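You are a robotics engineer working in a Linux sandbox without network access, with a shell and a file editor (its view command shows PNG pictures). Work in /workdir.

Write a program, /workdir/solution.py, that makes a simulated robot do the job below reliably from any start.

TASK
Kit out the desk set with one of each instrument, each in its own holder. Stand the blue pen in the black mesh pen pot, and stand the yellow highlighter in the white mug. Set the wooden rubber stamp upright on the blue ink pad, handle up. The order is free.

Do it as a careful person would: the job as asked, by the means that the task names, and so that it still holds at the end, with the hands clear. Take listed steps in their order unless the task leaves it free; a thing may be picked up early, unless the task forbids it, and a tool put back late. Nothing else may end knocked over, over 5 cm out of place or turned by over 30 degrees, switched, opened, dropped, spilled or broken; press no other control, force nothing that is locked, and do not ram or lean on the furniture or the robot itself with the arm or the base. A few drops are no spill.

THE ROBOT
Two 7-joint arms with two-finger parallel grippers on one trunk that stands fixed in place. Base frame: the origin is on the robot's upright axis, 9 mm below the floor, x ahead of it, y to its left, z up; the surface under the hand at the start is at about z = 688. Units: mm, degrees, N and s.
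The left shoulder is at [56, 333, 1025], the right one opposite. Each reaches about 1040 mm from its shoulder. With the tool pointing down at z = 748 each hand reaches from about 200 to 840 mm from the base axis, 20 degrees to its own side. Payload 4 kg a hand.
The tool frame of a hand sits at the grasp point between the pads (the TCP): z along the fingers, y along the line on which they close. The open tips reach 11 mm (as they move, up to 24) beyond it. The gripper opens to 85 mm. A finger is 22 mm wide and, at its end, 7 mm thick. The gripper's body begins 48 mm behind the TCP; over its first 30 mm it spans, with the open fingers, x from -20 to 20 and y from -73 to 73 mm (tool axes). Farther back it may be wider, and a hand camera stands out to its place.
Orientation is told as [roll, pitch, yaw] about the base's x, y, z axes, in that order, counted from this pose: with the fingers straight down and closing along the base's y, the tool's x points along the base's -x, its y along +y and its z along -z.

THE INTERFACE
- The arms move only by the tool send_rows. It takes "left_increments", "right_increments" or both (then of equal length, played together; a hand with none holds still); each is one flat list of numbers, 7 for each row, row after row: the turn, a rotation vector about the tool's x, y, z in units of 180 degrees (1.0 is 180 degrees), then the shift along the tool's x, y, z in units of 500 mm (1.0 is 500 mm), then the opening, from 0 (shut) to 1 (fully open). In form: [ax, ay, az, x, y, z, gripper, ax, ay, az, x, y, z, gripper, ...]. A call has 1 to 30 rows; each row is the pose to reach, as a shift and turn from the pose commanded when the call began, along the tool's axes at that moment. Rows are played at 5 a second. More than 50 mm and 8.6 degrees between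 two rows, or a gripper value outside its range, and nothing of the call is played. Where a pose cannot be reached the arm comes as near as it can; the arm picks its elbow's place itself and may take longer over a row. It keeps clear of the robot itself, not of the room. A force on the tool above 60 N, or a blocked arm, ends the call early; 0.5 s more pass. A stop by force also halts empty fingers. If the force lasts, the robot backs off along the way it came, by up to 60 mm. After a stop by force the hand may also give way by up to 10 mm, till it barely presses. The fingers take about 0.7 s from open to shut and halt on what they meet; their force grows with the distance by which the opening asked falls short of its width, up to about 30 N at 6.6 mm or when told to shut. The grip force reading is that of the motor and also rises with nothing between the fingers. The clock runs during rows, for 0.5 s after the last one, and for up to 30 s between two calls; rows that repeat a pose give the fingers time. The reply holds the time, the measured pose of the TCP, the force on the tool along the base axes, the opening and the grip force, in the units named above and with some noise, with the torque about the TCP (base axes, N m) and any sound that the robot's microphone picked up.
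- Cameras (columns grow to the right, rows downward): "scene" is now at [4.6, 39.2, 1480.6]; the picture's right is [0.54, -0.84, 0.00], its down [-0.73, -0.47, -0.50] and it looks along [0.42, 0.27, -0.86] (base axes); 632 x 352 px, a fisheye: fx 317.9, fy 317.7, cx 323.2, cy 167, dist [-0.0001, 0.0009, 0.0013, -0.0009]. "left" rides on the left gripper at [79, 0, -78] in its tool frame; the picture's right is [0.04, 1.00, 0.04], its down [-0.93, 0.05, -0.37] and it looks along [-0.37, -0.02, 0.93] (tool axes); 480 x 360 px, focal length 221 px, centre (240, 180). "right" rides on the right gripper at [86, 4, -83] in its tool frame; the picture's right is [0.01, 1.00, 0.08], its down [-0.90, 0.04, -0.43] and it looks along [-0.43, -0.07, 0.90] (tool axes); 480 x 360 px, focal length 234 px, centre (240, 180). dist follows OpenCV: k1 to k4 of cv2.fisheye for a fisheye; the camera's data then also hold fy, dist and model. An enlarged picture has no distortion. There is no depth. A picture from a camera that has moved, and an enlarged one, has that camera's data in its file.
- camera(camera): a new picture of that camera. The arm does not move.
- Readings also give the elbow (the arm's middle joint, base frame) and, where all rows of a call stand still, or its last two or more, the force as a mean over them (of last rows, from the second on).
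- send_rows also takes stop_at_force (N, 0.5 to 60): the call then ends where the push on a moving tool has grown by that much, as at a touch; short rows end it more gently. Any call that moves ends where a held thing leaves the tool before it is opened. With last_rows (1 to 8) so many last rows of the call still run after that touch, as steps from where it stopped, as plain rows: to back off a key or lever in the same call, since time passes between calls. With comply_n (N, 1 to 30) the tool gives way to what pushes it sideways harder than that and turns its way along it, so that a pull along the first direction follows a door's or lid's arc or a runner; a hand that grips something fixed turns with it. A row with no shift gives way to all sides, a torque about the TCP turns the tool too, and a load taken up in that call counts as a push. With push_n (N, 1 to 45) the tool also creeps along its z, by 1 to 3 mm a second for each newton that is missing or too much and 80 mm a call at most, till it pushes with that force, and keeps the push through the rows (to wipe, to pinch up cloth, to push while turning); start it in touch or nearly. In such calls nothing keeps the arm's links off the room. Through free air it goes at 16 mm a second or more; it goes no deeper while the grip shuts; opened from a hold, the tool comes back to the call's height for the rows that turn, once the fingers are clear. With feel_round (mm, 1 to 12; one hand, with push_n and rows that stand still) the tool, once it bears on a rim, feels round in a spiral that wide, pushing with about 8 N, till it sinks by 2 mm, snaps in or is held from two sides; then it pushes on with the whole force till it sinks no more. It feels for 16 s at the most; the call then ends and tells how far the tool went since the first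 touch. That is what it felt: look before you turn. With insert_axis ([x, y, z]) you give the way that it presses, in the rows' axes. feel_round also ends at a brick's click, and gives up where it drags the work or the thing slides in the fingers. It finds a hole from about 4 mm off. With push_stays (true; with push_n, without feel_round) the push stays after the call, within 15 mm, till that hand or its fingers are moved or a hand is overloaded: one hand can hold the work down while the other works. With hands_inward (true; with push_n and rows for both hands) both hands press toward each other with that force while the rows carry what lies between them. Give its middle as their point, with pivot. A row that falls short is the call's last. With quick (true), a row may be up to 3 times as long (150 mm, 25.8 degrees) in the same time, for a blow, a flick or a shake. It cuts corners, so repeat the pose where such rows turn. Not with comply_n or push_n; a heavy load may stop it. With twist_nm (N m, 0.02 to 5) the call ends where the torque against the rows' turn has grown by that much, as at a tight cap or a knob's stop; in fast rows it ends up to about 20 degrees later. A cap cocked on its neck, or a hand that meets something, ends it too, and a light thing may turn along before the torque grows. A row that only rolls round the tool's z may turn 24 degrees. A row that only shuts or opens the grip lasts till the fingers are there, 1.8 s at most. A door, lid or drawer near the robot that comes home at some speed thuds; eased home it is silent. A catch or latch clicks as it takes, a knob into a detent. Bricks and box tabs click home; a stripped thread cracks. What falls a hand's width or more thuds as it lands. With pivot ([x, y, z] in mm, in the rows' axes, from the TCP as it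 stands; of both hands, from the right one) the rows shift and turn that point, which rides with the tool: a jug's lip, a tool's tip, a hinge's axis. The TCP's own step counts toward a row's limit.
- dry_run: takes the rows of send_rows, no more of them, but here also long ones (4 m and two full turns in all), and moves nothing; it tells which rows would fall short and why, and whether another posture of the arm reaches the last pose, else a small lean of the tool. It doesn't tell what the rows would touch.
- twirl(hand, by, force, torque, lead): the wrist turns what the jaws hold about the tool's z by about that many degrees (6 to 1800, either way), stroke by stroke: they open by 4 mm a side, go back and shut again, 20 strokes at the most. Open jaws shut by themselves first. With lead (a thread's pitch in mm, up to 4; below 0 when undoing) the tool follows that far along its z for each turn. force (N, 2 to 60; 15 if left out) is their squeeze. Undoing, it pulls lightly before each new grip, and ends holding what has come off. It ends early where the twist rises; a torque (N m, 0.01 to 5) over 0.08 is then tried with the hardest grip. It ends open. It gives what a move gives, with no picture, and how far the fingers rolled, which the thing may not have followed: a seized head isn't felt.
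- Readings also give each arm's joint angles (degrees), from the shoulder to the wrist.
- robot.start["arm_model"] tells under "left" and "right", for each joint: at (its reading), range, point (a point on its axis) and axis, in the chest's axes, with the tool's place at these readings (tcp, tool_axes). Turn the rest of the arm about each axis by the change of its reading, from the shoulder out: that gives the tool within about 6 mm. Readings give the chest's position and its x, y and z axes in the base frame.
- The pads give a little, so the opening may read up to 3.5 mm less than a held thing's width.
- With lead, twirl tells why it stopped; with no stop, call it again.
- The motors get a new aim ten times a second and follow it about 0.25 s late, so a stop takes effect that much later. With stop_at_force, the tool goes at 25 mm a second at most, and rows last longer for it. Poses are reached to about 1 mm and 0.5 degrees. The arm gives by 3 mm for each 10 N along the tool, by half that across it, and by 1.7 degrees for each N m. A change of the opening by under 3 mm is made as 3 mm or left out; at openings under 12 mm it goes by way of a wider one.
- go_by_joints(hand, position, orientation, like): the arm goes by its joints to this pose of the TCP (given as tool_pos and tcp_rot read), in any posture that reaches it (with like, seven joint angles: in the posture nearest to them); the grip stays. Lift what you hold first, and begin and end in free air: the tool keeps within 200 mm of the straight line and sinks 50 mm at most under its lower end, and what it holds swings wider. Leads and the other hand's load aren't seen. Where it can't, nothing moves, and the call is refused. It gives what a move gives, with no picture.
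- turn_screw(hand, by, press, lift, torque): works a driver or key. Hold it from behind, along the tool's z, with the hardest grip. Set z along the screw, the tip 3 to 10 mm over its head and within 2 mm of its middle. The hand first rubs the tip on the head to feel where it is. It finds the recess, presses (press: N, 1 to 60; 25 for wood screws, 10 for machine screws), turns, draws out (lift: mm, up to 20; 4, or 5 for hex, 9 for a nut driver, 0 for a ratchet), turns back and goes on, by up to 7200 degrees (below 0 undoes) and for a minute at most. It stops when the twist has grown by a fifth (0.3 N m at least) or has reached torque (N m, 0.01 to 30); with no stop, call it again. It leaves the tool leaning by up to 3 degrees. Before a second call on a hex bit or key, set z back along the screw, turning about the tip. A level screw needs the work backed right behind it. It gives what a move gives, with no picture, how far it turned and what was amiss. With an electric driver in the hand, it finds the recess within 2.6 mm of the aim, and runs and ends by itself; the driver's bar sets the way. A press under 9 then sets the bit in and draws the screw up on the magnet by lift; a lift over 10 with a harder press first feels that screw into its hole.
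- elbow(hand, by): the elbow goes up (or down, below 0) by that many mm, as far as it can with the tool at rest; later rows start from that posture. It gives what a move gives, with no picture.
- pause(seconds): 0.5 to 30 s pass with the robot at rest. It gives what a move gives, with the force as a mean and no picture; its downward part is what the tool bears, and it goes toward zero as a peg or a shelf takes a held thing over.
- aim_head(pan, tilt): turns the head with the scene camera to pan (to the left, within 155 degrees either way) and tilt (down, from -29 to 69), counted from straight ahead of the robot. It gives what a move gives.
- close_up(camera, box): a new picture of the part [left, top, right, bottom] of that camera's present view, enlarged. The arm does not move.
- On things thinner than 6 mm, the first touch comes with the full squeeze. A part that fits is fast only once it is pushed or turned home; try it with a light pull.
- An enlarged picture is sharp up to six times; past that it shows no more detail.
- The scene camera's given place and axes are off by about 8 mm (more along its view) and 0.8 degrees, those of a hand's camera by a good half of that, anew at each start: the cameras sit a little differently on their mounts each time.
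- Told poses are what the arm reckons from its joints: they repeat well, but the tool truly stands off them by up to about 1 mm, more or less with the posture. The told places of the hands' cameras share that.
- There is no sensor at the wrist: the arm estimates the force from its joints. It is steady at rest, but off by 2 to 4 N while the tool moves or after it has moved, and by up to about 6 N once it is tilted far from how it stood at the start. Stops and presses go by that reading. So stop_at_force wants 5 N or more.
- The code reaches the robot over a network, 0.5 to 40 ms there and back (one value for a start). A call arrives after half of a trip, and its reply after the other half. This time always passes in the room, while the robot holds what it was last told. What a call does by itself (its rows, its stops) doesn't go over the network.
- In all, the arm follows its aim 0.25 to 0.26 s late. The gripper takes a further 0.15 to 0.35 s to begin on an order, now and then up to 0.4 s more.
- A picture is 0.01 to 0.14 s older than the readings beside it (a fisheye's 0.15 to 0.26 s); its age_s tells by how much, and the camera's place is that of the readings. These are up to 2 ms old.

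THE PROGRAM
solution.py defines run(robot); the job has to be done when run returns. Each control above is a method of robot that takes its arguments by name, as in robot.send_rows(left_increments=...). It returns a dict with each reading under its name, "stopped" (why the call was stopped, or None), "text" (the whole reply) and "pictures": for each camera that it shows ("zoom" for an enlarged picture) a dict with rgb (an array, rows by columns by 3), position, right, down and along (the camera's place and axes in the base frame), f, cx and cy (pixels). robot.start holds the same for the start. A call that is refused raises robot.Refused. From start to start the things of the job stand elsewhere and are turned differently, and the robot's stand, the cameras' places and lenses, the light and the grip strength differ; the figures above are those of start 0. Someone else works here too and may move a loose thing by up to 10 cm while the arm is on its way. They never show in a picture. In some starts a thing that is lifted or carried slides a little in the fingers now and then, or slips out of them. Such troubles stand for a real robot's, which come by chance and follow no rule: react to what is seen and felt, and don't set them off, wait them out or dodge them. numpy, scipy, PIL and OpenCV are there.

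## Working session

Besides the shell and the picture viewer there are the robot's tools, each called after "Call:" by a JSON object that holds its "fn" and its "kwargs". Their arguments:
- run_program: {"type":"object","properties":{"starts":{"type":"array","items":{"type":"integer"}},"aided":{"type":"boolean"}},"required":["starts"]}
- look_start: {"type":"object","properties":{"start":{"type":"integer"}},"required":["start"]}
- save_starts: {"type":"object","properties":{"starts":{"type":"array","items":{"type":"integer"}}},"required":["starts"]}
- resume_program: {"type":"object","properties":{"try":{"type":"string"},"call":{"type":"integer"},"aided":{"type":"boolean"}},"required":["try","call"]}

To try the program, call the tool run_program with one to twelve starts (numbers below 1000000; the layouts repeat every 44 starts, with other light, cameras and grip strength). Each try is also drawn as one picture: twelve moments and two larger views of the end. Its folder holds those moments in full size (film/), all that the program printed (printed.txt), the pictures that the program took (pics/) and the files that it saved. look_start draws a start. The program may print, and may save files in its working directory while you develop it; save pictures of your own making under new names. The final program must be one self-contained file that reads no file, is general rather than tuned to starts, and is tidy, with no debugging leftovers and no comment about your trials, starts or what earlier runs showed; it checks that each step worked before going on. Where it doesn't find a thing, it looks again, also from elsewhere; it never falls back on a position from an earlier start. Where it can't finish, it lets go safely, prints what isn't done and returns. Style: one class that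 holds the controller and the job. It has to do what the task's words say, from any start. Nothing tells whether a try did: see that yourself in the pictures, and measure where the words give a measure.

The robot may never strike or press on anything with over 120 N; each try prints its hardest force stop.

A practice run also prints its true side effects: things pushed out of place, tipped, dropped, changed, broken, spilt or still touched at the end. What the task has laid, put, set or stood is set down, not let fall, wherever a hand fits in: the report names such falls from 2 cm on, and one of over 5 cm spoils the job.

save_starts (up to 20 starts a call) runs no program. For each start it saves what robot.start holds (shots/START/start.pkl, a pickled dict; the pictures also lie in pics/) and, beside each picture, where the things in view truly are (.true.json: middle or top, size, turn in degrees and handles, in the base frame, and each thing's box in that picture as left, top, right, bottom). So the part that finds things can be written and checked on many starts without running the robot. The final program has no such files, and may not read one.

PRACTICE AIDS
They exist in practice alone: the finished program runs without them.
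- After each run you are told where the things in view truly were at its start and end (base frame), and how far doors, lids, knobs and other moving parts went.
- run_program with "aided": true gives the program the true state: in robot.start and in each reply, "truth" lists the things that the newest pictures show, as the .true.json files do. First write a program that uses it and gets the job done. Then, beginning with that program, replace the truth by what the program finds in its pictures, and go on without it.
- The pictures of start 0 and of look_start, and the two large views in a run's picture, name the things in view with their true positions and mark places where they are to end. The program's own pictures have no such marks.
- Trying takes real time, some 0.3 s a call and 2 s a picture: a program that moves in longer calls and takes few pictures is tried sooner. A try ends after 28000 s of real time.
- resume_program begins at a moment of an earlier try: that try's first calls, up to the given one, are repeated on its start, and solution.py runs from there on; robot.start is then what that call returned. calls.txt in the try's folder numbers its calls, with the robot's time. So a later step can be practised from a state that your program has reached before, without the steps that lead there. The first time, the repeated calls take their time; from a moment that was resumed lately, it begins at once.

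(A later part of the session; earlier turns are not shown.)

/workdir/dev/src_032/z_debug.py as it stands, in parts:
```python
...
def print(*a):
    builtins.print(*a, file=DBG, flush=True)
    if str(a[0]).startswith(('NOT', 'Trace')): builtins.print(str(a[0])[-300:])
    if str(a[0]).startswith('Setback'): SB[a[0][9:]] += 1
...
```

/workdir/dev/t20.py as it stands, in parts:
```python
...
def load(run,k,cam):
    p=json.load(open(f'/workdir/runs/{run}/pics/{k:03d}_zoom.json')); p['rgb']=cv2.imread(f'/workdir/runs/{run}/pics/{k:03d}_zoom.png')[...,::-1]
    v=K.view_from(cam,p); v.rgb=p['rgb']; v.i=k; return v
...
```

```bash
cd /workdir; grep -n "" runs/034_start141/dbg.txt | sed -n 1,90p | cut -c1-230; ls runs/034_start141; du -sh runs/034_start141; df -h /workdir | tail -1
```

```text
1:   posture off [-14.1   0.6 -14.2  -0.4   0.4   0.2  -0.3] [  1.9  -0.6 -35.4  84.1  18.   87.   32.3]
2:   posture off [25.1 -0.6 24.6  0.5  0.6 -0.  -0.8] [ -2.2  -0.8  -9.6  91.2 -17.   77.6  39.3]
3:#124 t108 find_cup(1.0s) mug [ 528.3 -118.9  777.1] r 41.1 m 0.90 ERR [-0.9  0.5  9.5] n4
4:#124 t108 find_cup(0.2s) mug [ 528.4 -118.9  774.1] r 41.1 m 0.91 ERR [-0.8  0.6  6.7] n4
5:#124 t108 find_cup(0.8s) pen pot [ 410.5 -104.2  774.1] r 44.5 m 0.58 ERR [ 1.5 -1.2  6. ] n4
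6:#124 t108 find_loose(0.9s) stamp [589.7 262.2 809.1] yaw 27 zz 1.00 sz 78 m 0.91 ERR [0.7 0.2 6.1] dyaw 179 tilt 0
7:#124 t108 find_loose(0.3s) highlighter [ 563.9 -558.2  778.6] yaw -131 zz 1.00 sz 128 m 0.89 ERR [-1.1 -0.2  7.6] dyaw 0 tilt 0
8:#124 t108 find_loose(0.4s) pen [411.3 261.5 766.2] yaw -56 zz 1.00 sz 159 m 0.91 ERR [ 4.3  1.5 -1.8] dyaw -1 tilt 0
9:#124 t108 survey(17.0s) {'height': np.float64(769.9407698967974), 'yaw': np.float64(3.5), 'front': np.float64(254.0), 'back': np.float64(728.0)} tray [ 471.1 -203.9  769.9] 373 m 0.50 clutter [356, 29, 297] ink pad [ 503.8 -279.
10:#124 t108 plan(1.1s) stamp left cost 16.0 gripcost 1.5 pitch -18 open 53 aside False q [  18.   37.    0.   82.   20.   63. -102.]
11:#131 t133 follow(0.0s) stamp [590.2 264.5 809.1] yaw 29 zz 1.00 sz 78 m 0.95 ERR [1.2 2.5 6.1] dyaw -179 tilt 0
12:#133 t136 follow(0.0s) stamp [590.1 264.7 809.1] yaw 29 zz 1.00 sz 78 m 0.94 ERR [1.1 2.7 6.1] dyaw -179 tilt 0
13:#135 t137 follow(0.0s) stamp [590.  264.7 809.1] yaw 29 zz 1.00 sz 78 m 0.94 ERR [1.  2.7 6.1] dyaw -179 tilt 0
14:#137 t142 descend(0.0s) -0.2 F [-1.7, 1.1, 1.5] False
15:#138 t142 follow(0.0s) stamp [590.1 265.  809.1] yaw 30 zz 1.00 sz 78 m 0.92 ERR [1.1 3.  6.1] dyaw -178 tilt 0
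16:#142 t147 pick_up(0.2s) gap 32.4 of 31.3 held [-19.1  -0.   64. ]
17:#147 t149 inspect_hold(0.1s) gap 32.4 held [-19.1  -0.   64. ] pitch -18.0 stamp [590.3 264.5 883.9] yaw 29 zz 1.00 sz 78 m 0.91 ERR [0.3 2.5 5.9] dyaw -179 tilt 0
18:#158 t161 inspect_hold(0.4s) gap 32.4 held [-22.2  -6.   63.2] pitch -20.1 stamp [ 504.5 -277.3  905.6] yaw -92 zz 1.00 sz 78 m 0.92 ERR [ 1.5 -0.3  4.6] dyaw -178 tilt 4
19:#163 t163 follow_holder(0.1s) True ink pad [ 504.  -285.2  788.9] yaw 88 zz 1.00 sz 109 m 0.68 ERR [-1.  -2.2  8.9] dyaw -0 tilt None
20:#170 t167 inspect_hold(0.2s) gap 32.4 held [-22.2  -6.   63.2] pitch -20.1 stamp [ 503.7 -284.9  885.3] yaw -92 zz 1.00 sz 78 m 0.92 ERR [1.7 0.1 4.3] dyaw -178 tilt 3
21:#175 t168 follow_holder(0.1s) True ink pad [ 504.4 -284.4  788.9] yaw 88 zz 1.00 sz 109 m 0.64 ERR [-0.6 -1.4  8.9] dyaw 0 tilt None
22:#178 t176 descend(0.0s) -2.8 F [-2.7, -0.4, 1.2] True
23:#180 t180 let_go(0.0s) 
24:#185 t182 find_on_pad(0.1s) stamp [ 505.9 -283.7  828.7] yaw 85 zz 1.00 sz 78 m 0.84 ERR [1.9 0.3 7.7] dyaw 0 tilt 0['scene', 'left']
25:#191 t193 plan(0.8s) highlighter right cost 37.4 gripcost 2.6 pitch 70 open 39 aside False q [ -11.   51.    0.   63.   18.   77. -126.]
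26:#198 t211 follow(0.0s) highlighter [ 564.7 -557.8  778.6] yaw -131 zz 1.00 sz 128 m 0.90 ERR [-0.3  0.2  7.6] dyaw 0 tilt 0
27:#200 t213 follow(0.0s) highlighter [ 565.2 -557.2  778.6] yaw -131 zz 1.00 sz 128 m 0.88 ERR [0.2 0.8 7.6] dyaw 0 tilt 0
28:#202 t215 follow(0.0s) highlighter [ 565.6 -556.8  778.6] yaw -131 zz 1.00 sz 128 m 0.87 ERR [0.6 1.2 7.6] dyaw 0 tilt 0
29:#203 t220 descend(0.0s) -9.7 F [-1.7, 0.5, 4.1] False
30:#205 t221 follow(0.0s) highlighter [ 566.3 -556.   778.6] yaw -131 zz 1.00 sz 128 m 0.85 ERR [1.3 2.  7.6] dyaw 0 tilt 0
31:   #209 send_rows STOP stopped in row 4 (right hand): the held thing left the tool; the commanded pose is now the measured one
32:Setback: the highlighter has slipped from the fingers
33:#222 t249 find_loose(0.1s) highlighter [ 573.5 -544.8  778.5] yaw -131 zz 1.00 sz 128 m 0.90 ERR [-0.5  1.2  7.5] dyaw 0 tilt 36
34:#222 t249 plan(0.7s) highlighter right cost 43.5 gripcost 2.6 pitch 70 open 39 aside False q [  -9.   52.    0.   61.   17.   79. -126.]
35:#229 t266 follow(0.0s) highlighter [ 573.8 -546.3  778.5] yaw -131 zz 1.00 sz 128 m 0.89 ERR [-0.2 -0.3  7.5] dyaw 0 tilt 36
36:#231 t268 follow(0.0s) highlighter [ 574.1 -545.7  778.5] yaw -131 zz 1.00 sz 128 m 0.88 ERR [0.1 0.3 7.5] dyaw 0 tilt 36
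37:#233 t270 follow(0.0s) highlighter [ 574.6 -545.2  778.5] yaw -131 zz 1.00 sz 128 m 0.86 ERR [0.6 0.8 7.5] dyaw 0 tilt 36
38:#234 t276 descend(0.0s) -9.9 F [-1.0, 0.1, 3.0] False
39:#236 t277 follow(0.0s) highlighter [ 571.2 -548.7  778.5] yaw -131 zz 1.00 sz 128 m 0.88 ERR [-2.8 -2.7  7.5] dyaw 0 tilt 36
40:#240 t282 pick_up(0.2s) gap 16.7 of 17.1 held [46.3 -0.  26.3]
41:#246 t283 inspect_hold(0.3s) gap 16.7 held [39.5  0.3 26.4] pitch 71.2 highlighter [ 575.6 -544.6  850.6] yaw -131 zz 1.00 sz 128 m 0.89 ERR [1.6 2.4 6.6] dyaw -1 tilt 36
42:   #248 go_by_joints STOP stopped (right hand): the held thing left the tool; the commanded pose is now the measured one
43:Setback: the highlighter has slipped from the fingers
44:#277 t345 find_loose(0.3s) highlighter [ 534.1 -452.1  778.5] yaw -128 zz 1.00 sz 128 m 0.87 ERR [ 0.1 -0.1  7.5] dyaw 1 tilt 162
45:#277 t345 plan(1.9s) highlighter right cost 33.8 gripcost 2.4 pitch 56 open 39 aside False q [-42.  35.   0. 104. -45.  53. 125.]
46:#281 t352 follow(0.0s) highlighter [ 534.5 -451.8  778.5] yaw -128 zz 1.00 sz 128 m 0.92 ERR [0.5 0.2 7.5] dyaw 1 tilt 162
47:#283 t354 follow(0.0s) highlighter [ 534.8 -451.6  778.5] yaw -128 zz 1.00 sz 128 m 0.90 ERR [0.8 0.4 7.5] dyaw 1 tilt 162
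48:#285 t356 follow(0.0s) highlighter [ 535.  -451.   778.5] yaw -128 zz 1.00 sz 128 m 0.89 ERR [1.  1.  7.5] dyaw 1 tilt 162
49:#286 t363 descend(0.0s) -9.6 F [-1.7, 2.5, 2.9] True
50:#288 t364 follow(0.0s) highlighter [ 535.2 -451.3  778.5] yaw -128 zz 1.00 sz 128 m 0.87 ERR [1.2 0.7 7.5] dyaw 1 tilt 162
51:   #292 send_rows STOP stopped in row 6 (right hand): the held thing left the tool; the commanded pose is now the measured one
52:Setback: the highlighter has slipped from the fingers
53:#298 t380 plan(3.3s) pen right cost 26.0 gripcost 1.5 pitch 49 open 33 aside False q [ 37.  57.   0.  63. -46.  66. 109.]
54:#305 t393 follow(0.0s) pen [407.2 263.  766.2] yaw -56 zz 1.00 sz 159 m 0.89 ERR [ 0.2  3.  -1.8] dyaw -1 tilt 0
55:#307 t396 follow(0.1s) pen [407.1 263.3 766.2] yaw -56 zz 1.00 sz 159 m 0.90 ERR [ 0.1  3.3 -1.8] dyaw -1 tilt 0
56:#309 t398 follow(0.0s) pen [406.9 263.2 766.2] yaw -56 zz 1.00 sz 159 m 0.90 ERR [-0.1  3.2 -1.8] dyaw -1 tilt 0
57:#310 t402 descend(0.0s) 0.4 F [-2.4, 1.4, 0.0] True
58:#312 t403 follow(0.0s) pen [406.6 263.6 766.2] yaw -56 zz 1.00 sz 159 m 0.90 ERR [-0.4  3.6 -1.8] dyaw -1 tilt 0
59:#316 t408 pick_up(0.3s) gap 10.5 of 10.8 held [29.5 -0.  55.3]
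60:#322 t411 inspect_hold(0.4s) gap 10.5 held [31.2  1.1 49.3] pitch 49.5 pen [408.8 262.6 847. ] yaw -56 zz 1.00 sz 159 m 0.76 ERR [0.8 2.6 4. ] dyaw -0 tilt 1
61:#332 t422 inspect_hold(0.3s) gap 10.5 held [28.6 -0.3 56.2] pitch 48.5 pen [ 434.3 -129.7  993.5] yaw -42 zz 0.17 sz 159 m 0.83 ERR [ 2.3 -0.7 -1.5] dyaw 1 tilt 80
62:#336 t423 find_cup(0.0s) pen pot [ 409.8 -101.5  774.1] r 44.5 m 0.54 ERR [0.8 0.5 6. ] n2
63:#336 t423 follow_holder(0.0s) True 
64:#343 t426 inspect_hold(0.3s) gap 10.5 held [28.9 -0.4 56.6] pitch 48.8 pen [ 430.1 -124.6  978.2] yaw -46 zz 0.20 sz 159 m 0.84 ERR [ 2.1 -0.6 -2.8] dyaw -1 tilt 79
65:#347 t427 find_cup(0.0s) pen pot [ 410.  -101.5  774.1] r 44.5 m 0.53 ERR [1.  0.5 6. ] n2
66:#347 t427 follow_holder(0.0s) True 
67:#350 t439 descend(0.0s) -9.0 F [-1.9, 1.6, 6.1] False
68:#352 t443 let_go(0.0s) 
69:#357 t444 find_cup(0.0s) pen pot [ 409.9 -101.4  774.1] r 44.5 m 0.42 ERR [0.9 0.6 6. ] n3
70:#357 t444 follow_holder(0.0s) True 
71:#357 t444 find_at_cup(0.8s) pen [ 429.7 -121.1  849.7] yaw -43 zz 0.29 sz 159 m 0.79 ERR [ 0.7  2.9 -0.3] dyaw 3 tilt 79['scene', 'right', 'left']
72:#366 t456 find_on_pad(0.2s) stamp [ 505.  -283.   826.1] yaw 86 zz 1.00 sz 78 m 0.83 ERR [1.  0.  5.1] dyaw 1 tilt 0['scene', 'left', 'right']
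73:#371 t458 find_cup(0.0s) pen pot [ 411.9 -101.3  774.1] r 44.5 m 0.28 ERR [2.9 0.7 6. ] n3
74:#371 t458 follow_holder(0.0s) True 
75:#371 t458 find_at_cup(0.9s) pen [ 430.6 -120.4  850.3] yaw -51 zz 0.21 sz 159 m 0.75 ERR [1.6 3.6 0.3] dyaw -5 tilt 79['scene', 'left', 'right']
76:#376 t460 find_loose(0.1s) highlighter [ 533.2 -454.8  778.5] yaw -126 zz 1.00 sz 128 m 0.85 ERR [-0.8  0.2  7.5] dyaw 1 tilt 126
77:#376 t460 plan(1.1s) highlighter right cost 36.3 gripcost 3.2 pitch 63 open 39 aside False q [-38.  34.   0. 102. -36.  51. 116.]
78:#380 t468 follow(0.0s) highlighter [ 534.4 -454.8  778.5] yaw -126 zz 1.00 sz 128 m 0.92 ERR [0.4 0.2 7.5] dyaw 1 tilt 126
79:#382 t470 follow(0.1s) highlighter [ 534.2 -455.5  778.5] yaw -126 zz 1.00 sz 128 m 0.90 ERR [ 0.2 -0.5  7.5] dyaw 1 tilt 126
80:#384 t472 follow(0.0s) highlighter [ 533.5 -456.2  778.5] yaw -126 zz 1.00 sz 128 m 0.88 ERR [-0.5 -1.2  7.5] dyaw 1 tilt 126
81:#385 t478 descend(0.0s) -9.9 F [-0.7, 3.8, 3.7] True
82:#387 t479 follow(0.0s) highlighter [ 533.2 -456.7  778.5] yaw -126 zz 1.00 sz 128 m 0.86 ERR [-0.8 -1.7  7.5] dyaw 1 tilt 126
83:#391 t484 pick_up(0.3s) gap 18.1 of 17.1 held [37.8 -0.  30.8]
84:#397 t485 inspect_hold(0.4s) gap 18.1 held [42.1 -0.3 35.2] pitch 62.3 highlighter [ 536.5 -452.6  851.3] yaw -126 zz 1.00 sz 128 m 0.90 ERR [1.5 3.4 6.3] dyaw 0 tilt 126
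85:   #399 go_by_joints STOP stopped (right hand): the held thing left the tool; the commanded pose is now the measured one
86:Setback: the highlighter has slipped from the fingers
87:#410 t504 find_loose(0.0s) highlighter NONE
88:#429 t534 find_loose(0.1s) highlighter [ 573.4 -413.6  778.5] yaw -168 zz 1.00 sz 128 m 0.85 ERR [-0.6  0.4  7.5] dyaw 1 tilt 144
89:#429 t534 plan(0.1s) highlighter NONE
90:#429 t534 plan_nudge(8.1s) right 18 start [ 460.1 -445.7  795.9] shift [74.5 15.3  0. ] z [-0.1  0.4 -0.9] x [ 0.6 -0.7 -0.4]
calls.txt
dbg.txt
film
film.png
log.pkl
pics
printed.txt
solution.py
1.3G	runs/034_start141
/dev/vda        252G   24G   59G  29% /
```

View /workdir/runs/034_start141/film.png

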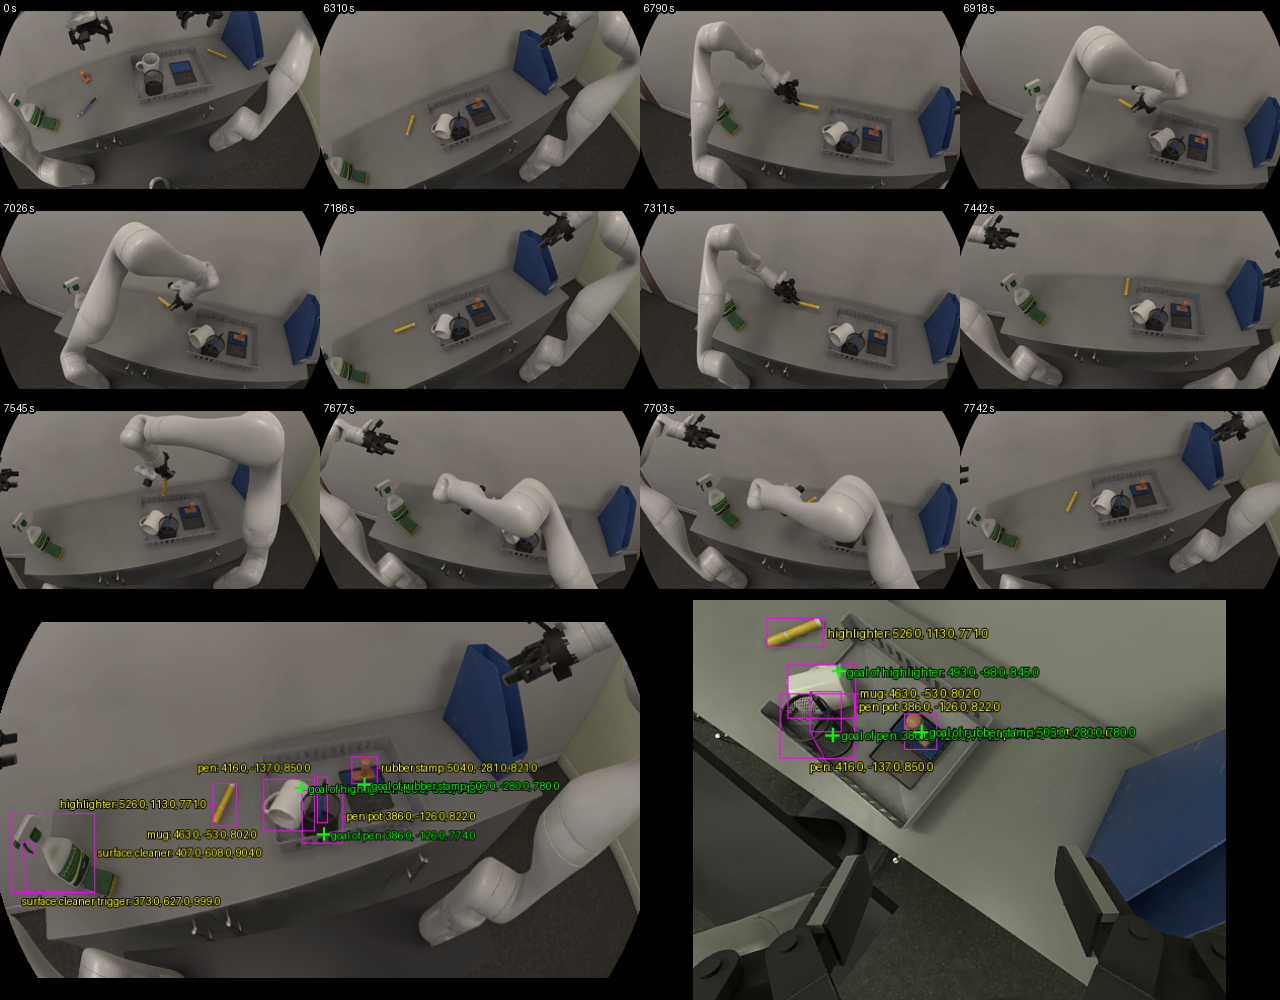

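```bash
cd /workdir; grep -n "moved" runs/034_start141/dbg.txt | head -20; grep -n "" runs/034_start141/dbg.txt | sed -n 90,190p | grep -v "follow(" | cut -c1-210
```

```text
102:   !!! moved pen pot [-3. -1.  0.] 1
103:   !!! moved mug [-34.  40.  -2.] -20
104:   !!! moved pen pot [-19. -14.   0.] 4
105:   !!! moved mug [-27.  12. -11.] -22
222:   !!! moved pen pot [-2. -1.  0.] 1
223:   !!! moved mug [-4. -5. -1.] 5
274:   !!! moved pen pot [ 0. -6.  0.] 2
275:   !!! moved mug [-2. -4. -2.] 3
90:#429 t534 plan_nudge(8.1s) right 18 start [ 460.1 -445.7  795.9] shift [74.5 15.3  0. ] z [-0.1  0.4 -0.9] x [ 0.6 -0.7 -0.4]
91:#436 t561 descend(0.0s) -7.1 F [-1.4, 2.4, 1.9] True
92:#448 t580 find_loose(0.0s) highlighter NONE
93:#467 t610 find_loose(0.1s) highlighter [ 605.2 -403.4  778.5] yaw -172 zz 1.00 sz 128 m 0.90 ERR [-0.8  0.6  7.5] dyaw 0 tilt 144
94:#467 t610 plan(0.7s) highlighter right cost 50.0 gripcost 30.0 pitch 90 open 39 aside True q [   4.   48.   22.   68.  -18.   67. -154.]
98:#481 t640 descend(0.0s) -9.9 F [-2.0, 0.4, 4.0] False
100:#487 t647 pick_up(0.3s) gap 16.7 of 17.1 held [48.3  0.   6.5]
101:#493 t648 inspect_hold(0.5s) gap 16.7 held [39.4  0.7 11. ] pitch 90.1 highlighter [ 606.5 -402.   848.4] yaw -172 zz 1.00 sz 128 m 0.91 ERR [0.5 1.  5.4] dyaw 1 tilt 145
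102:   !!! moved pen pot [-3. -1.  0.] 1
103:   !!! moved mug [-34.  40.  -2.] -20
104:   !!! moved pen pot [-19. -14.   0.] 4
105:   !!! moved mug [-27.  12. -11.] -22
106:#504 t658 inspect_hold(0.4s) gap 16.7 held [40.6  0.5 20.3] pitch 77.3 highlighter [485.5 107.7 844. ] yaw -91 zz 0.98 sz 128 m 0.91 ERR [-0.5 -0.3  6. ] dyaw 0 tilt 143
107:#511 t662 inspect_hold(0.4s) gap 16.7 held [41.3 -0.  21.4] pitch 77.5 highlighter [485.9 108.1 868. ] yaw -91 zz 0.97 sz 128 m 0.91 ERR [-0.1 -0.9  5. ] dyaw 0 tilt 143
108:#518 t665 inspect_hold(0.4s) gap 16.7 held [42.3  0.1 19. ] pitch 77.9 highlighter [485.3 109.2 855.8] yaw -60 zz 1.00 sz 128 m 0.91 ERR [-0.7  0.2  7.8] dyaw -0 tilt 141
109:#525 t668 inspect_hold(0.4s) gap 16.7 held [41.3  0.2 20.3] pitch 74.5 highlighter [485.  111.2 834.2] yaw -60 zz 1.00 sz 128 m 0.90 ERR [-1.   0.2  7.2] dyaw -1 tilt 139
110:#528 t676 descend(0.0s) 3.0 F [-1.5, -0.7, 3.3] True
111:#530 t680 let_go(0.0s) 
112:#541 t698 find_on_pad(0.2s) stamp [ 505.5 -281.   826.1] yaw 85 zz 1.00 sz 78 m 0.84 ERR [1.5 0.  5.1] dyaw 0 tilt 0['scene', 'left', 'right']
113:#546 t700 find_cup(0.0s) pen pot [ 389.9 -117.2  774.1] r 44.5 m 0.29 ERR [ 3.9 -1.2  6. ] n3
114:#546 t700 follow_holder(0.0s) True 
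115:#546 t700 find_at_cup(0.8s) pen [ 411.  -129.7  850.2] yaw -34 zz 0.25 sz 159 m 0.73 ERR [2.  3.3 0.2] dyaw -3 tilt 79['scene', 'left', 'right']
116:#551 t702 find_loose(0.2s) highlighter [486.8 111.4 778.5] yaw -59 zz 1.00 sz 128 m 0.75 ERR [-0.2  1.4  7.5] dyaw 1 tilt 144
117:#551 t702 plan(3.2s) highlighter left cost 31.5 gripcost 0.0 pitch 49 open 39 aside False q [ -1.  27.   0. 134.  85. -35. -31.]
121:#561 t727 descend(0.0s) -9.7 F [-2.7, -2.6, 6.5] False
123:   #567 send_rows STOP stopped in row 6 (left hand): the held thing left the tool; the commanded pose is now the measured one
124:Setback: the highlighter has slipped from the fingers
125:#579 t752 find_loose(0.2s) highlighter [468.5 142.7 778.5] yaw -60 zz 1.00 sz 128 m 0.75 ERR [-0.5  0.7  7.5] dyaw 1 tilt 144
126:#579 t752 plan(4.4s) highlighter right cost 31.7 gripcost 1.5 pitch 49 open 39 aside False q [ 25.  52.   0.  73. -45.  67. 117.]
130:#590 t776 descend(0.0s) -9.5 F [-0.3, 0.8, 4.0] False
132:#596 t782 pick_up(0.2s) gap 18.1 of 17.1 held [37.2 -0.  43.5]
133:#602 t784 inspect_hold(0.4s) gap 18.1 held [35.2  1.1 48.5] pitch 46.5 highlighter [469.8 143.3 846.9] yaw -61 zz 1.00 sz 128 m 0.87 ERR [0.8 1.3 4.9] dyaw -0 tilt 144
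134:#612 t794 inspect_hold(0.4s) gap 18.1 held [29.3  1.2 55.6] pitch 42.9 highlighter [ 542.9 -132.8  970.9] yaw -50 zz 0.13 sz 128 m 0.89 ERR [0.9 0.2 1.9] dyaw -3 tilt 95
135:#617 t795 find_cup(0.0s) mug [ 575.7 -166.   774.1] r 41.1 m 0.06 ERR [ 121.  -107.3    2.7] n3
136:#617 t795 find_cup(0.0s) mug [470.6 -17.1 774.1] r 41.1 m 0.10 ERR [15.8 41.6  2.7] n3
137:#617 t795 follow_holder(0.0s) False 
138:Setback: the mug is not to be seen
139:#624 t799 inspect_hold(0.4s) gap 18.1 held [29.4  1.5 55.2] pitch 43.0 highlighter [ 542.9 -132.4  971.2] yaw -52 zz 0.13 sz 128 m 0.87 ERR [0.9 0.6 2.2] dyaw -5 tilt 95
140:#637 t818 inspect_hold(0.3s) gap 18.1 held [32.3  0.3 54.5] pitch 43.1 highlighter [486.6 110.4 855.6] yaw 151 zz 1.00 sz 128 m 0.91 ERR [-0.4  0.4  2.6] dyaw 1 tilt 137
141:#644 t821 inspect_hold(0.3s) gap 18.1 held [32.5  0.6 54.5] pitch 42.6 highlighter [486.  109.4 836.5] yaw 150 zz 1.00 sz 128 m 0.91 ERR [0.  0.4 2.5] dyaw 0 tilt 137
142:#647 t830 descend(0.0s) -3.1 F [0.6, 1.3, 5.1] True
143:#649 t834 let_go(0.0s) 
144:#675 t887 find_loose(0.1s) highlighter [484.5 108.2 778.5] yaw 150 zz 1.00 sz 128 m 0.89 ERR [-0.5 -0.8  7.5] dyaw 0 tilt 144
145:#675 t887 plan(2.6s) highlighter right cost 28.4 gripcost 2.4 pitch 42 open 39 aside False q [  73.   56.    0.   69.   48.   76. -125.]
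149:#687 t916 descend(0.0s) -9.7 F [-1.8, -0.6, 7.1] False
151:#693 t922 pick_up(0.2s) gap 18.1 of 17.1 held [34.6 -0.  48.6]
152:#699 t924 inspect_hold(0.3s) gap 18.1 held [31.2 -0.2 53.9] pitch 41.6 highlighter [485.3 108.6 846.7] yaw 150 zz 1.00 sz 128 m 0.90 ERR [0.3 0.6 2.7] dyaw 0 tilt 144
153:#709 t934 inspect_hold(0.4s) gap 18.1 held [25.3 -0.5 59.2] pitch 35.9 highlighter [528.5 -91.1 971.4] yaw 91 zz 0.09 sz 128 m 0.88 ERR [0.5 0.9 0.4] dyaw 11 tilt 93
154:#714 t935 find_cup(0.0s) mug [480.3 -69.9 774.1] r 41.1 m 0.04 ERR [ 25.6 -11.2   2.7] n3
155:#714 t935 find_cup(0.0s) mug [470.5 -17.1 774.1] r 41.1 m 0.07 ERR [15.7 41.6  2.7] n3
156:#714 t935 follow_holder(0.0s) False 
157:Setback: the mug is not to be seen
158:#722 t939 inspect_hold(0.4s) gap 18.1 held [23.7 -0.6 56.9] pitch 35.7 highlighter [528.6 -90.9 974.2] yaw 89 zz 0.09 sz 128 m 0.88 ERR [0.6 1.1 3.2] dyaw 9 tilt 93
159:#732 t950 inspect_hold(0.3s) gap 18.1 held [27.8  0.5 58.3] pitch 35.9 highlighter [527.5 109.3 855.7] yaw 149 zz 1.00 sz 128 m 0.90 ERR [0.5 0.3 2.7] dyaw 0 tilt 144
160:#739 t953 inspect_hold(0.3s) gap 18.1 held [28.1  0.3 57.9] pitch 35.9 highlighter [525.6 112.8 836.7] yaw 150 zz 1.00 sz 128 m 0.91 ERR [-0.4 -0.2  2.7] dyaw -0 tilt 145
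161:#742 t961 descend(0.0s) -4.0 F [-2.9, 1.0, 3.5] True
162:#744 t965 let_go(0.0s) 
163:#757 t987 find_on_pad(0.2s) stamp [ 505.4 -280.9  826.4] yaw 85 zz 1.00 sz 78 m 0.84 ERR [1.4 0.1 5.4] dyaw 0 tilt 0['scene', 'left', 'right']
164:#762 t989 find_cup(0.0s) pen pot [ 388.3 -114.8  774.1] r 44.5 m 0.24 ERR [2.3 1.2 6. ] n3
165:#762 t989 follow_holder(0.0s) True 
166:#762 t989 find_at_cup(0.8s) pen [ 410.8 -129.9  850.3] yaw -35 zz 0.24 sz 159 m 0.73 ERR [1.8 3.1 0.3] dyaw -4 tilt 79['scene', 'left', 'right']
167:#767 t991 find_loose(0.2s) highlighter [525.2 115.5 778.5] yaw 150 zz 1.00 sz 128 m 0.75 ERR [0.2 2.5 7.5] dyaw 0 tilt 144
168:#767 t991 plan(2.3s) highlighter right cost 31.1 gripcost 2.4 pitch 42 open 39 aside False q [  70.   59.    0.   63.   49.   76. -120.]
172:#779 t1020 descend(0.0s) -9.7 F [-1.9, 1.8, 6.2] False
174:#785 t1026 pick_up(0.2s) gap 18.1 of 17.1 held [34.3  0.  48.5]
175:#791 t1027 inspect_hold(0.3s) gap 18.1 held [31.3 -0.  53.7] pitch 41.3 highlighter [525.4 112.9 847. ] yaw 150 zz 1.00 sz 128 m 0.91 ERR [-0.6  0.9  3. ] dyaw 0 tilt 144
176:#801 t1037 inspect_hold(0.4s) gap 18.1 held [27.9 -0.5 55.8] pitch 40.4 highlighter [529.3 -96.1 972.6] yaw 93 zz 0.18 sz 128 m 0.88 ERR [ 1.3 -0.1  1.6] dyaw 6 tilt 98
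177:#806 t1039 find_cup(0.0s) mug [480.4 -69.8 774.1] r 41.1 m 0.04 ERR [ 25.7 -11.    2.7] n3
178:#806 t1039 find_cup(0.0s) mug [470.3 -17.3 774.1] r 41.1 m 0.07 ERR [15.6 41.5  2.7] n3
179:#806 t1039 follow_holder(0.1s) False 
180:Setback: the mug is not to be seen
181:#814 t1043 inspect_hold(0.4s) gap 18.1 held [28.  -0.6 56. ] pitch 40.5 highlighter [529.4 -96.1 972.4] yaw 93 zz 0.18 sz 128 m 0.88 ERR [ 1.4 -0.1  1.4] dyaw 6 tilt 98
182:#824 t1054 inspect_hold(0.3s) gap 18.1 held [28.6  0.2 57.7] pitch 36.6 highlighter [566.3 113.6 853. ] yaw 150 zz 1.00 sz 128 m 0.91 ERR [0.3 0.6 3. ] dyaw -0 tilt 146
183:#831 t1057 inspect_hold(0.3s) gap 18.1 held [28.3  0.7 57.9] pitch 36.1 highlighter [564.7 114.2 835.2] yaw 149 zz 1.00 sz 128 m 0.91 ERR [-0.3  0.2  3.2] dyaw 0 tilt 147
184:#834 t1065 descend(0.0s) -3.7 F [-1.0, 1.2, 4.5] True
185:#836 t1069 let_go(0.0s) 
186:#849 t1091 find_loose(0.2s) highlighter [566.  117.5 778.5] yaw 150 zz 1.00 sz 128 m 0.77 ERR [0.  2.5 7.5] dyaw 0 tilt 144
187:#849 t1091 plan(3.3s) highlighter right cost 31.3 gripcost 1.5 pitch 49 open 39 aside False q [  64.   59.    0.   58.   43.   73. -110.]
```

```bash
cd /workdir; cat dev/replay.py; sed -n 488,506p runs/034_start141/calls.txt | cut -c1-330; cat > /tmp/cutlog.py <<'EOF'
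import pickle, numpy as np
np.set_printoptions(precision=1, suppress=True, linewidth=200)
start, log = pickle.load(open('/workdir/runs/034_start141/log.pkl','rb'))
import os; os.makedirs('/tmp/r141',exist_ok=True)
pickle.dump((start, log[:620]), open('/tmp/r141/log.pkl','wb'))
for k in range(484,506):
    n,kw,r=log[k]
    if isinstance(r,str): print(k+1,n,'REFUSED',r[:200]); continue
    if n in('go_by_joints','send_rows'):
        print(k+1,n,np.array(kw.get('position',[])),np.array(kw.get('like',[])),'\n    ->',r['time'],r['right_tool_pos'],r['right_tcp_rot'],r['right_joint angles'],r['right_contact_force'],r['stopped'], r.get('sound'))
print(log[495][2].keys())
EOF
python3 /tmp/cutlog.py
```

```text
import sys,glob,types,pickle,time,os,cv2,numpy as np
sys.path.insert(0,'/workdir/dev'); from mont import mont
np.set_printoptions(precision=1,suppress=True,linewidth=200)
def build():
    src=''.join(open(f).read() for f in sorted(glob.glob('/workdir/src/[a-y]_*.py')))
    m=types.ModuleType('sol'); open('/tmp/sol.py','w').write(src); exec(compile(src,'/tmp/sol.py','exec'),m.__dict__); return m
S=build()
class Ref(Exception): pass
def dec(r):
    r=dict(r); r['pictures']={k:dict(p,rgb=cv2.imdecode(p['rgb'],1)) for k,p in r['pictures'].items()}; return r
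class Replay:
    Refused=Ref
    def __init__(s,d): s.start,s.L=pickle.load(open(f'/workdir/runs/{d}/log.pkl','rb')); s.i=0
    def __getattr__(s,n):
        def f(**kw):
            m,k,r=s.L[s.i]; s.i+=1; assert m==n,(s.i,m,n)
            if isinstance(r,str): raise Ref(r)
            return dec(r)
        return f
def state(K): return {k:v for k,v in vars(K).items() if k!='robot'}
def restore(d):
    K=object.__new__(S.DeskKitter); vars(K).update(fallen=set(),tried=S.Counter(),random=np.random.default_rng(0)); vars(K).update(d)
    for t in K.things.values(): vars(t).setdefault("cup",None)
    c=K.obstacles.pop("clutter",None)
    if c is not None:
        h=lambda b:b.top-K.top.height
        K.obstacles[S.FILE]=[b for b in c if b.outline[:,1].mean()<0]; K.obstacles[S.SPONGE]=[b for b in c if h(b)<70]; K.obstacles[S.TALL]=[b for b in c if h(b)>70 and b.outline[:,1].mean()>0]
    K.note_pad(K.things["ink pad"]); return K
def draw(K,title=''):
    im=np.full((330,640,3),255,np.uint8); px=lambda P:np.round(np.c_[960-np.array(P)[:,1],1000-np.array(P)[:,0]]/3).astype(np.int32)
    for n,bs in K.obstacles.items():
        for b in bs: cv2.polylines(im,[px(b.outline)],True,(0,0,255) if n in S.CLUTTER else (0,0,0))
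    cv2.putText(im,title+str([int(b.top-K.top.height) for c in S.CLUTTER for b in K.obstacles[c]]),(5,15),0,.5,(255,0,0)); return im
def views_of(d,K=None,a=0,b=420):
    st,L=pickle.load(open(f'/workdir/runs/{d}/log.pkl','rb'))
    K=K or restore(pickle.load(open('/workdir/maps/'+d.split('start')[1]+'.pkl','rb'))); K.readings=st; V=[]; T={}
    for i,(n,kw,r) in enumerate(L,1):
        if isinstance(r,str): continue
        for t in r.get('truth') or []: T[t['name']+('_top' if 'top' in t else '')]=t
        if i>b: break
        if n in("camera","close_up"):
            if i<a: continue
            p=list(dec(r)['pictures'].values())[0]
            if 'dist' in p: continue
            v=K.view_from(kw['camera'],p); v.rgb=p['rgb']; v.i=i; v.plain=n=='camera'; v.T=dict(T); v.readings=K.readings; V.append(v)
        else: K.readings=r
    return K,V
if __name__=='__main__':
    os.makedirs('/workdir/maps',exist_ok=True); out=[]
    for d in sys.argv[1:]:
        K=S.DeskKitter(Replay(d)); K.survey(); K.readings.pop('pictures'); pickle.dump(state(K),open('/workdir/maps/'+d.split('start')[1]+'.pkl','wb')); out.append(draw(K,d))
    mont(out,3,'/workdir/dev/m1.png')
488 646.9 s camera
489 647.0 s close_up
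490 647.0 s close_up
491 648.1 s aim_head
492 648.1 s camera
493 648.2 s close_up
494 650.7 s go_by_joints
495 652.0 s go_by_joints
496 654.1 s go_by_joints
497 655.5 s go_by_joints
498 656.4 s go_by_joints
499 656.5 s camera
500 656.5 s close_up
501 656.6 s close_up
502 658.2 s aim_head
503 658.2 s camera
504 658.2 s close_up
505 660.4 s send_rows
506 660.4 s camera
486 send_rows [] [] 
    -> 645.2 [645.7, -397.7, 814.9] [0.4, 0.3, 8.0] [4.3, 51.7, 22.3, 72.1, -20.3, 60.4, -151.6] [0.8, 0.2, -0.4] None None
487 send_rows [] [] 
    -> 646.9 [645.8, -397.3, 859.5] [0.4, 0.3, 7.9] [4.7, 48.6, 23.5, 69.6, -19.4, 65.9, -152.5] [-0.8, 0.4, -1.0] None None
494 go_by_joints [ 678.4 -376.1  873. ] [   6.7   49.3   23.5   65.3  -19.4   65.9 -152.5] 
    -> 650.7 [678.6, -376.7, 873.2] [-0.9, -2.9, 11.3] [6.4, 49.3, 23.1, 65.2, -19.2, 65.9, -152.4] [-2.1, 0.8, 1.2] None None
495 go_by_joints [ 647.6 -196.1  880.8] [  19.6   47.9   15.7   64.9  -13.4   68.8 -147.4] 
    -> 652.0 [647.0, -195.6, 880.6] [0.8, -0.3, 36.7] [20.8, 48.2, 18.1, 64.9, -15.2, 69.2, -146.3] [1.2, -0.7, 0.7] None None
496 go_by_joints [554.6 -39.2 924.2] [  33.2   41.9    7.8   67.6   -7.5   71.8 -142.2] 
    -> 654.1 [555.3, -39.8, 924.5] [2.3, -0.5, 62.8] [34.2, 42.1, 10.3, 67.5, -9.5, 72.1, -140.6] [-0.4, 1.0, -0.2] None None
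497 go_by_joints [506.6  93.1 881.7] [  42.6   51.5    0.    56.3   -1.5   74.7 -137.1] 
    -> 655.5 [507.3, 93.1, 881.6] [2.8, 0.7, 85.2] [42.3, 51.5, -0.4, 56.3, -1.3, 74.7, -137.0] [1.2, 0.2, -0.3] None None
498 go_by_joints [486.3 149.2 864.5] [  47.5   55.5    0.    51.1   -1.5   74.7 -137.1] 
    -> 656.4 [486.5, 148.6, 863.7] [1.8, 0.1, 90.0] [47.3, 55.6, -0.7, 51.0, -0.8, 74.7, -137.5] [-1.5, -0.7, 0.6] None None
505 send_rows [] [] 
    -> 660.4 [486.6, 149.5, 889.4] [1.8, 0.1, 89.9] [47.4, 54.5, -0.5, 48.5, -1.0, 78.3, -137.6] [0.1, 0.2, -0.8] None None
dict_keys(['stopped', 'time', 'left_tool_pos', 'left_tcp_rot', 'left_contact_force', 'left_moment', 'left_finger_gap', 'left_grasp_force', 'left_joint angles', 'left_elbow', 'right_tool_pos', 'right_tcp_rot', 'right_contact_force', 'right_moment', 'right_finger_gap', 'right_grasp_force', 'right_joint angles', 'right_elbow', 'chest position', 'chest axes', 'head pan, tilt', 'truth', 'pictures'])
```

```bash
cd /workdir; cat dev/drops.py; grep -E "plan\(|STOP|let_go|RESEAT" runs/034_start141/dbg.txt | cut -c1-100 | awk '{ if ($3 ~ /^plan/) printf "\n%s %s %s %s p%s:", $1,$2,$4,$5,$11; else if ($3=="STOP") printf " SLIP %s %s",$1,$2; else printf " ok"}' | head -90
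mkdir -p runs/034_cut141; mv /tmp/r141/log.pkl runs/034_cut141/; grep -n "def hand_balls" -A32 src/a_head.py
```

```text
import pickle,sys,glob,numpy as np
np.set_printoptions(precision=0,suppress=True,linewidth=200)
N=('pen','highlighter','rubber stamp')
for d in sys.argv[1:]:
    st,L=pickle.load(open(f'/workdir/runs/{d}/log.pkl','rb')); T={}; held=None; seq=''; prev=st; lines=[]; top=None
    for i,(n,kw,r) in enumerate(L):
        if isinstance(r,str): continue
        for t in r.get('truth') or []:
            if 'centre' in t: T[t['name']]=t
        if top is None and 'rubber stamp' in T: top=T['rubber stamp']['foot_top_z'][0]
        if 'left_tool_pos' not in r or n in('aim_head','pause'): continue
        h=kw.get('hand') or ('left' if 'left_increments' in kw else 'right'); p=np.array(r[h+'_tool_pos'])
        if n=='send_rows' and kw[h+'_increments'][6]==0 and not held and r[h+'_finger_gap']>4 and prev[h+'_finger_gap']>r[h+'_finger_gap']+3:
            held=min(N,key=lambda k:np.linalg.norm(T[k]['centre']-p)); F=r[h+'_grasp_force']; g=r[h+'_finger_gap']
        elif held and r[h+'_finger_gap']<4:
            a=np.array(T[held]['centre']); end=None
            for _,_,q in L[i+1:i+45]:
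                if isinstance(q,str): continue
                for t in q.get('truth') or []:
                    if t['name']==held and end is None and q.get('time',0)>r['time']+1.5: end=np.array(t['centre'])
            lines.append(f"   {held[:3]} g{g:.0f} {n[:4]} h{p[2]-top:.0f} hand{p[:2]} "+(f"end{end-[0,0,top]} d{np.linalg.norm((end-p)[:2]):.0f}" if end is not None else ''))
            seq+=held[0].upper(); held=None
        elif held and n=='send_rows' and kw[h+'_increments'][6]>0: seq+=held[0]; held=None
        prev=r
    print(d,seq,'F',F); print('\n'.join(lines),end='\n' if lines else '')

#124 t108 stamp left p-18: ok
#191 t193 highlighter right p70: SLIP #209 send_rows
#222 t249 highlighter right p70: SLIP #248 go_by_joints
#277 t345 highlighter right p56: SLIP #292 send_rows
#298 t380 pen right p49: ok
#376 t460 highlighter right p63: SLIP #399 go_by_joints
#429 t534 highlighter NONE p:
#467 t610 highlighter right p90: ok
#551 t702 highlighter left p49: SLIP #567 send_rows
#579 t752 highlighter right p49: ok
#675 t887 highlighter right p42: ok
#767 t991 highlighter right p42: ok
#849 t1091 highlighter right p49: ok
#944 t1224 highlighter left p49: ok
#1031 t1324 highlighter left p56: ok
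#1111 t1428 highlighter left p49: ok
#1206 t1566 highlighter left p42: SLIP #1223 send_rows
#1246 t1624 highlighter left p56: ok
#1329 t1728 highlighter right p49: ok
#1421 t1869 highlighter right p56: ok
#1513 t1975 highlighter right p42: ok
#1595 t2081 highlighter right p42: SLIP #1621 go_by_joints
#1650 t2184 highlighter right p49: ok
#1741 t2289 highlighter right p42: SLIP #1767 go_by_joints
#1903 t2491 highlighter right p42: ok
#1998 t2621 highlighter left p42: ok ok
#2087 t2728 highlighter left p49: ok
#2168 t2832 highlighter left p42: ok
#2275 t2976 highlighter left p49: SLIP #2292 send_rows
#2305 t3029 pen left p49: ok
#2378 t3104 highlighter left p42: ok
#2456 t3207 highlighter left p56: ok
#2548 t3345 highlighter left p63: ok
#2638 t3452 highlighter right p63: ok
#2718 t3548 highlighter right p56: ok
#2817 t3695 highlighter right p49: ok
#2909 t3800 highlighter right p42: SLIP #2927 send_rows
#2941 t3857 highlighter right p49: SLIP #2958 send_rows
#2986 t3948 highlighter right p56: ok
#3077 t4051 highlighter right p63: SLIP #3094 send_rows
#3108 t4105 highlighter right p42: SLIP #3126 send_rows
#3154 t4197 highlighter right p49: ok
#3245 t4301 highlighter right p56: SLIP #3263 send_rows
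#3277 t4357 highlighter left p70: ok
#3348 t4460 highlighter left p56: ok
#3437 t4566 highlighter left p49: ok
#3518 t4670 highlighter left p63: ok
#3612 t4810 highlighter left p56: ok
#3702 t4919 highlighter left p70: SLIP #3719 send_rows
#3733 t4975 highlighter left p49: SLIP #3751 send_rows
#3799 t5110 highlighter left p63: ok ok
#3889 t5218 highlighter left p42: ok
#3967 t5316 highlighter right p63: ok
#4063 t5453 highlighter right p56: ok
#4147 t5565 pen left p42: ok
#4220 t5639 highlighter right p70: ok
#4299 t5732 highlighter right p49: ok
#4394 t5868 highlighter right p42: ok
#4486 t5974 highlighter right p63: ok
#4568 t6075 highlighter right p42: ok
#4664 t6210 highlighter right p49: ok
#4755 t6314 highlighter left p70: ok
#4812 t6384 highlighter left p42: ok
#4904 t6519 highlighter right p70: SLIP #4921 send_rows
#4944 t6567 highlighter left p42: ok
#5022 t6667 highlighter left p70: SLIP #5040 send_rows
#5069 t6763 highlighter left p49: ok
#5166 t6854 highlighter left p56: ok
#5257 t6960 highlighter left p63: ok
#5351 t7098 highlighter right p70: ok
#5439 t7190 highlighter left p42: SLIP #5455 send_rows
#5468 t7241 highlighter left p42: ok
#5561 t7377 highlighter left p49: SLIP #5586 go_by_joints
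#5609 t7442 highlighter right p49: SLIP #5627 send_rows
#5641 t7497 highlighter right p42: ok
#5740 t7641 highlighter right p56: ok339:def hand_balls(arm, gap):
340-    """Balls (x, y, z, radius) that fill the hand and the wrist, in the tool's frame."""
341-    half, tip = gap / 2, finger_reach(gap)
342-    finger = [[x, half + 3.5, tip - z, 3.5] for x in (-8, 0, 8) for z in (3, 9)]
343-    finger += [[x, half + y, tip - z, 7] for x in (-5, 5)
344-               for y, z in ((7, 13), (7, 22), (7, 31), (10, 25), (13, 37))]
345-    outer = np.linspace([half + 23, tip - 49], [58 + 0.16 * half, 1.5 * tip - 103], 5)
346-    inner = np.linspace([half + 8, tip - 43], [13, -76], 5)
347-    finger += [[x, y, z, 9] for x in (-7, 7) for y, z in outer]
348-    finger += [[x, y, z, 8] for x in (-11, 11) for y, z in inner]
349-    finger += [[0, 13, -65, 18], [0, 30, -82, 20], [57, 10, -153, 22], [57, 28, -153, 22]]
350-    finger = np.array(finger)
351-    wrist = [[0, 0, -z, 42] for z in (122, 150, 180, 210)] + [[0, 0, -z, 48] for z in (245, 280)]
352-    camera = arm.camera - 18 * arm.sight
353-    fittings = [[-43, 0, -102, 24], [*camera, 24], [*(camera + [38, 0, -125]) / 2, 12]]
354-    return np.vstack([finger, finger * [1, -1, 1, 1], wrist, fittings])
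355-
356-
357-def arm_balls(arm, joints, tool_balls):
358-    """Centres (for each posture) and radii of the balls of tool, forearm and upper arm."""
359-    tcp, tool, points, _ = forward(arm, joints)
360-    fore = np.linspace(points[:, 5], points[:, 3], 8, axis=1)
361-    upper = np.linspace(points[:, 3], points[:, 1], 9, axis=1)[:, 1:5]
362-    centres = tcp[:, None] + tool_balls[:, :3] @ tool.transpose(0, 2, 1)
363-    return np.concatenate([centres, fore, upper], axis=1), np.r_[tool_balls[:, 3], [54.0] * 12]
364-
365-
366-# ---------------------------------------------------------------- pictures
367-
368-def project(view, points):
369-    local = (np.asarray(points, float) - view.place) @ view.axes
370-    return view.centre + view.f * local[..., :2] / np.maximum(local[..., 2:], 1.0)
371-
```

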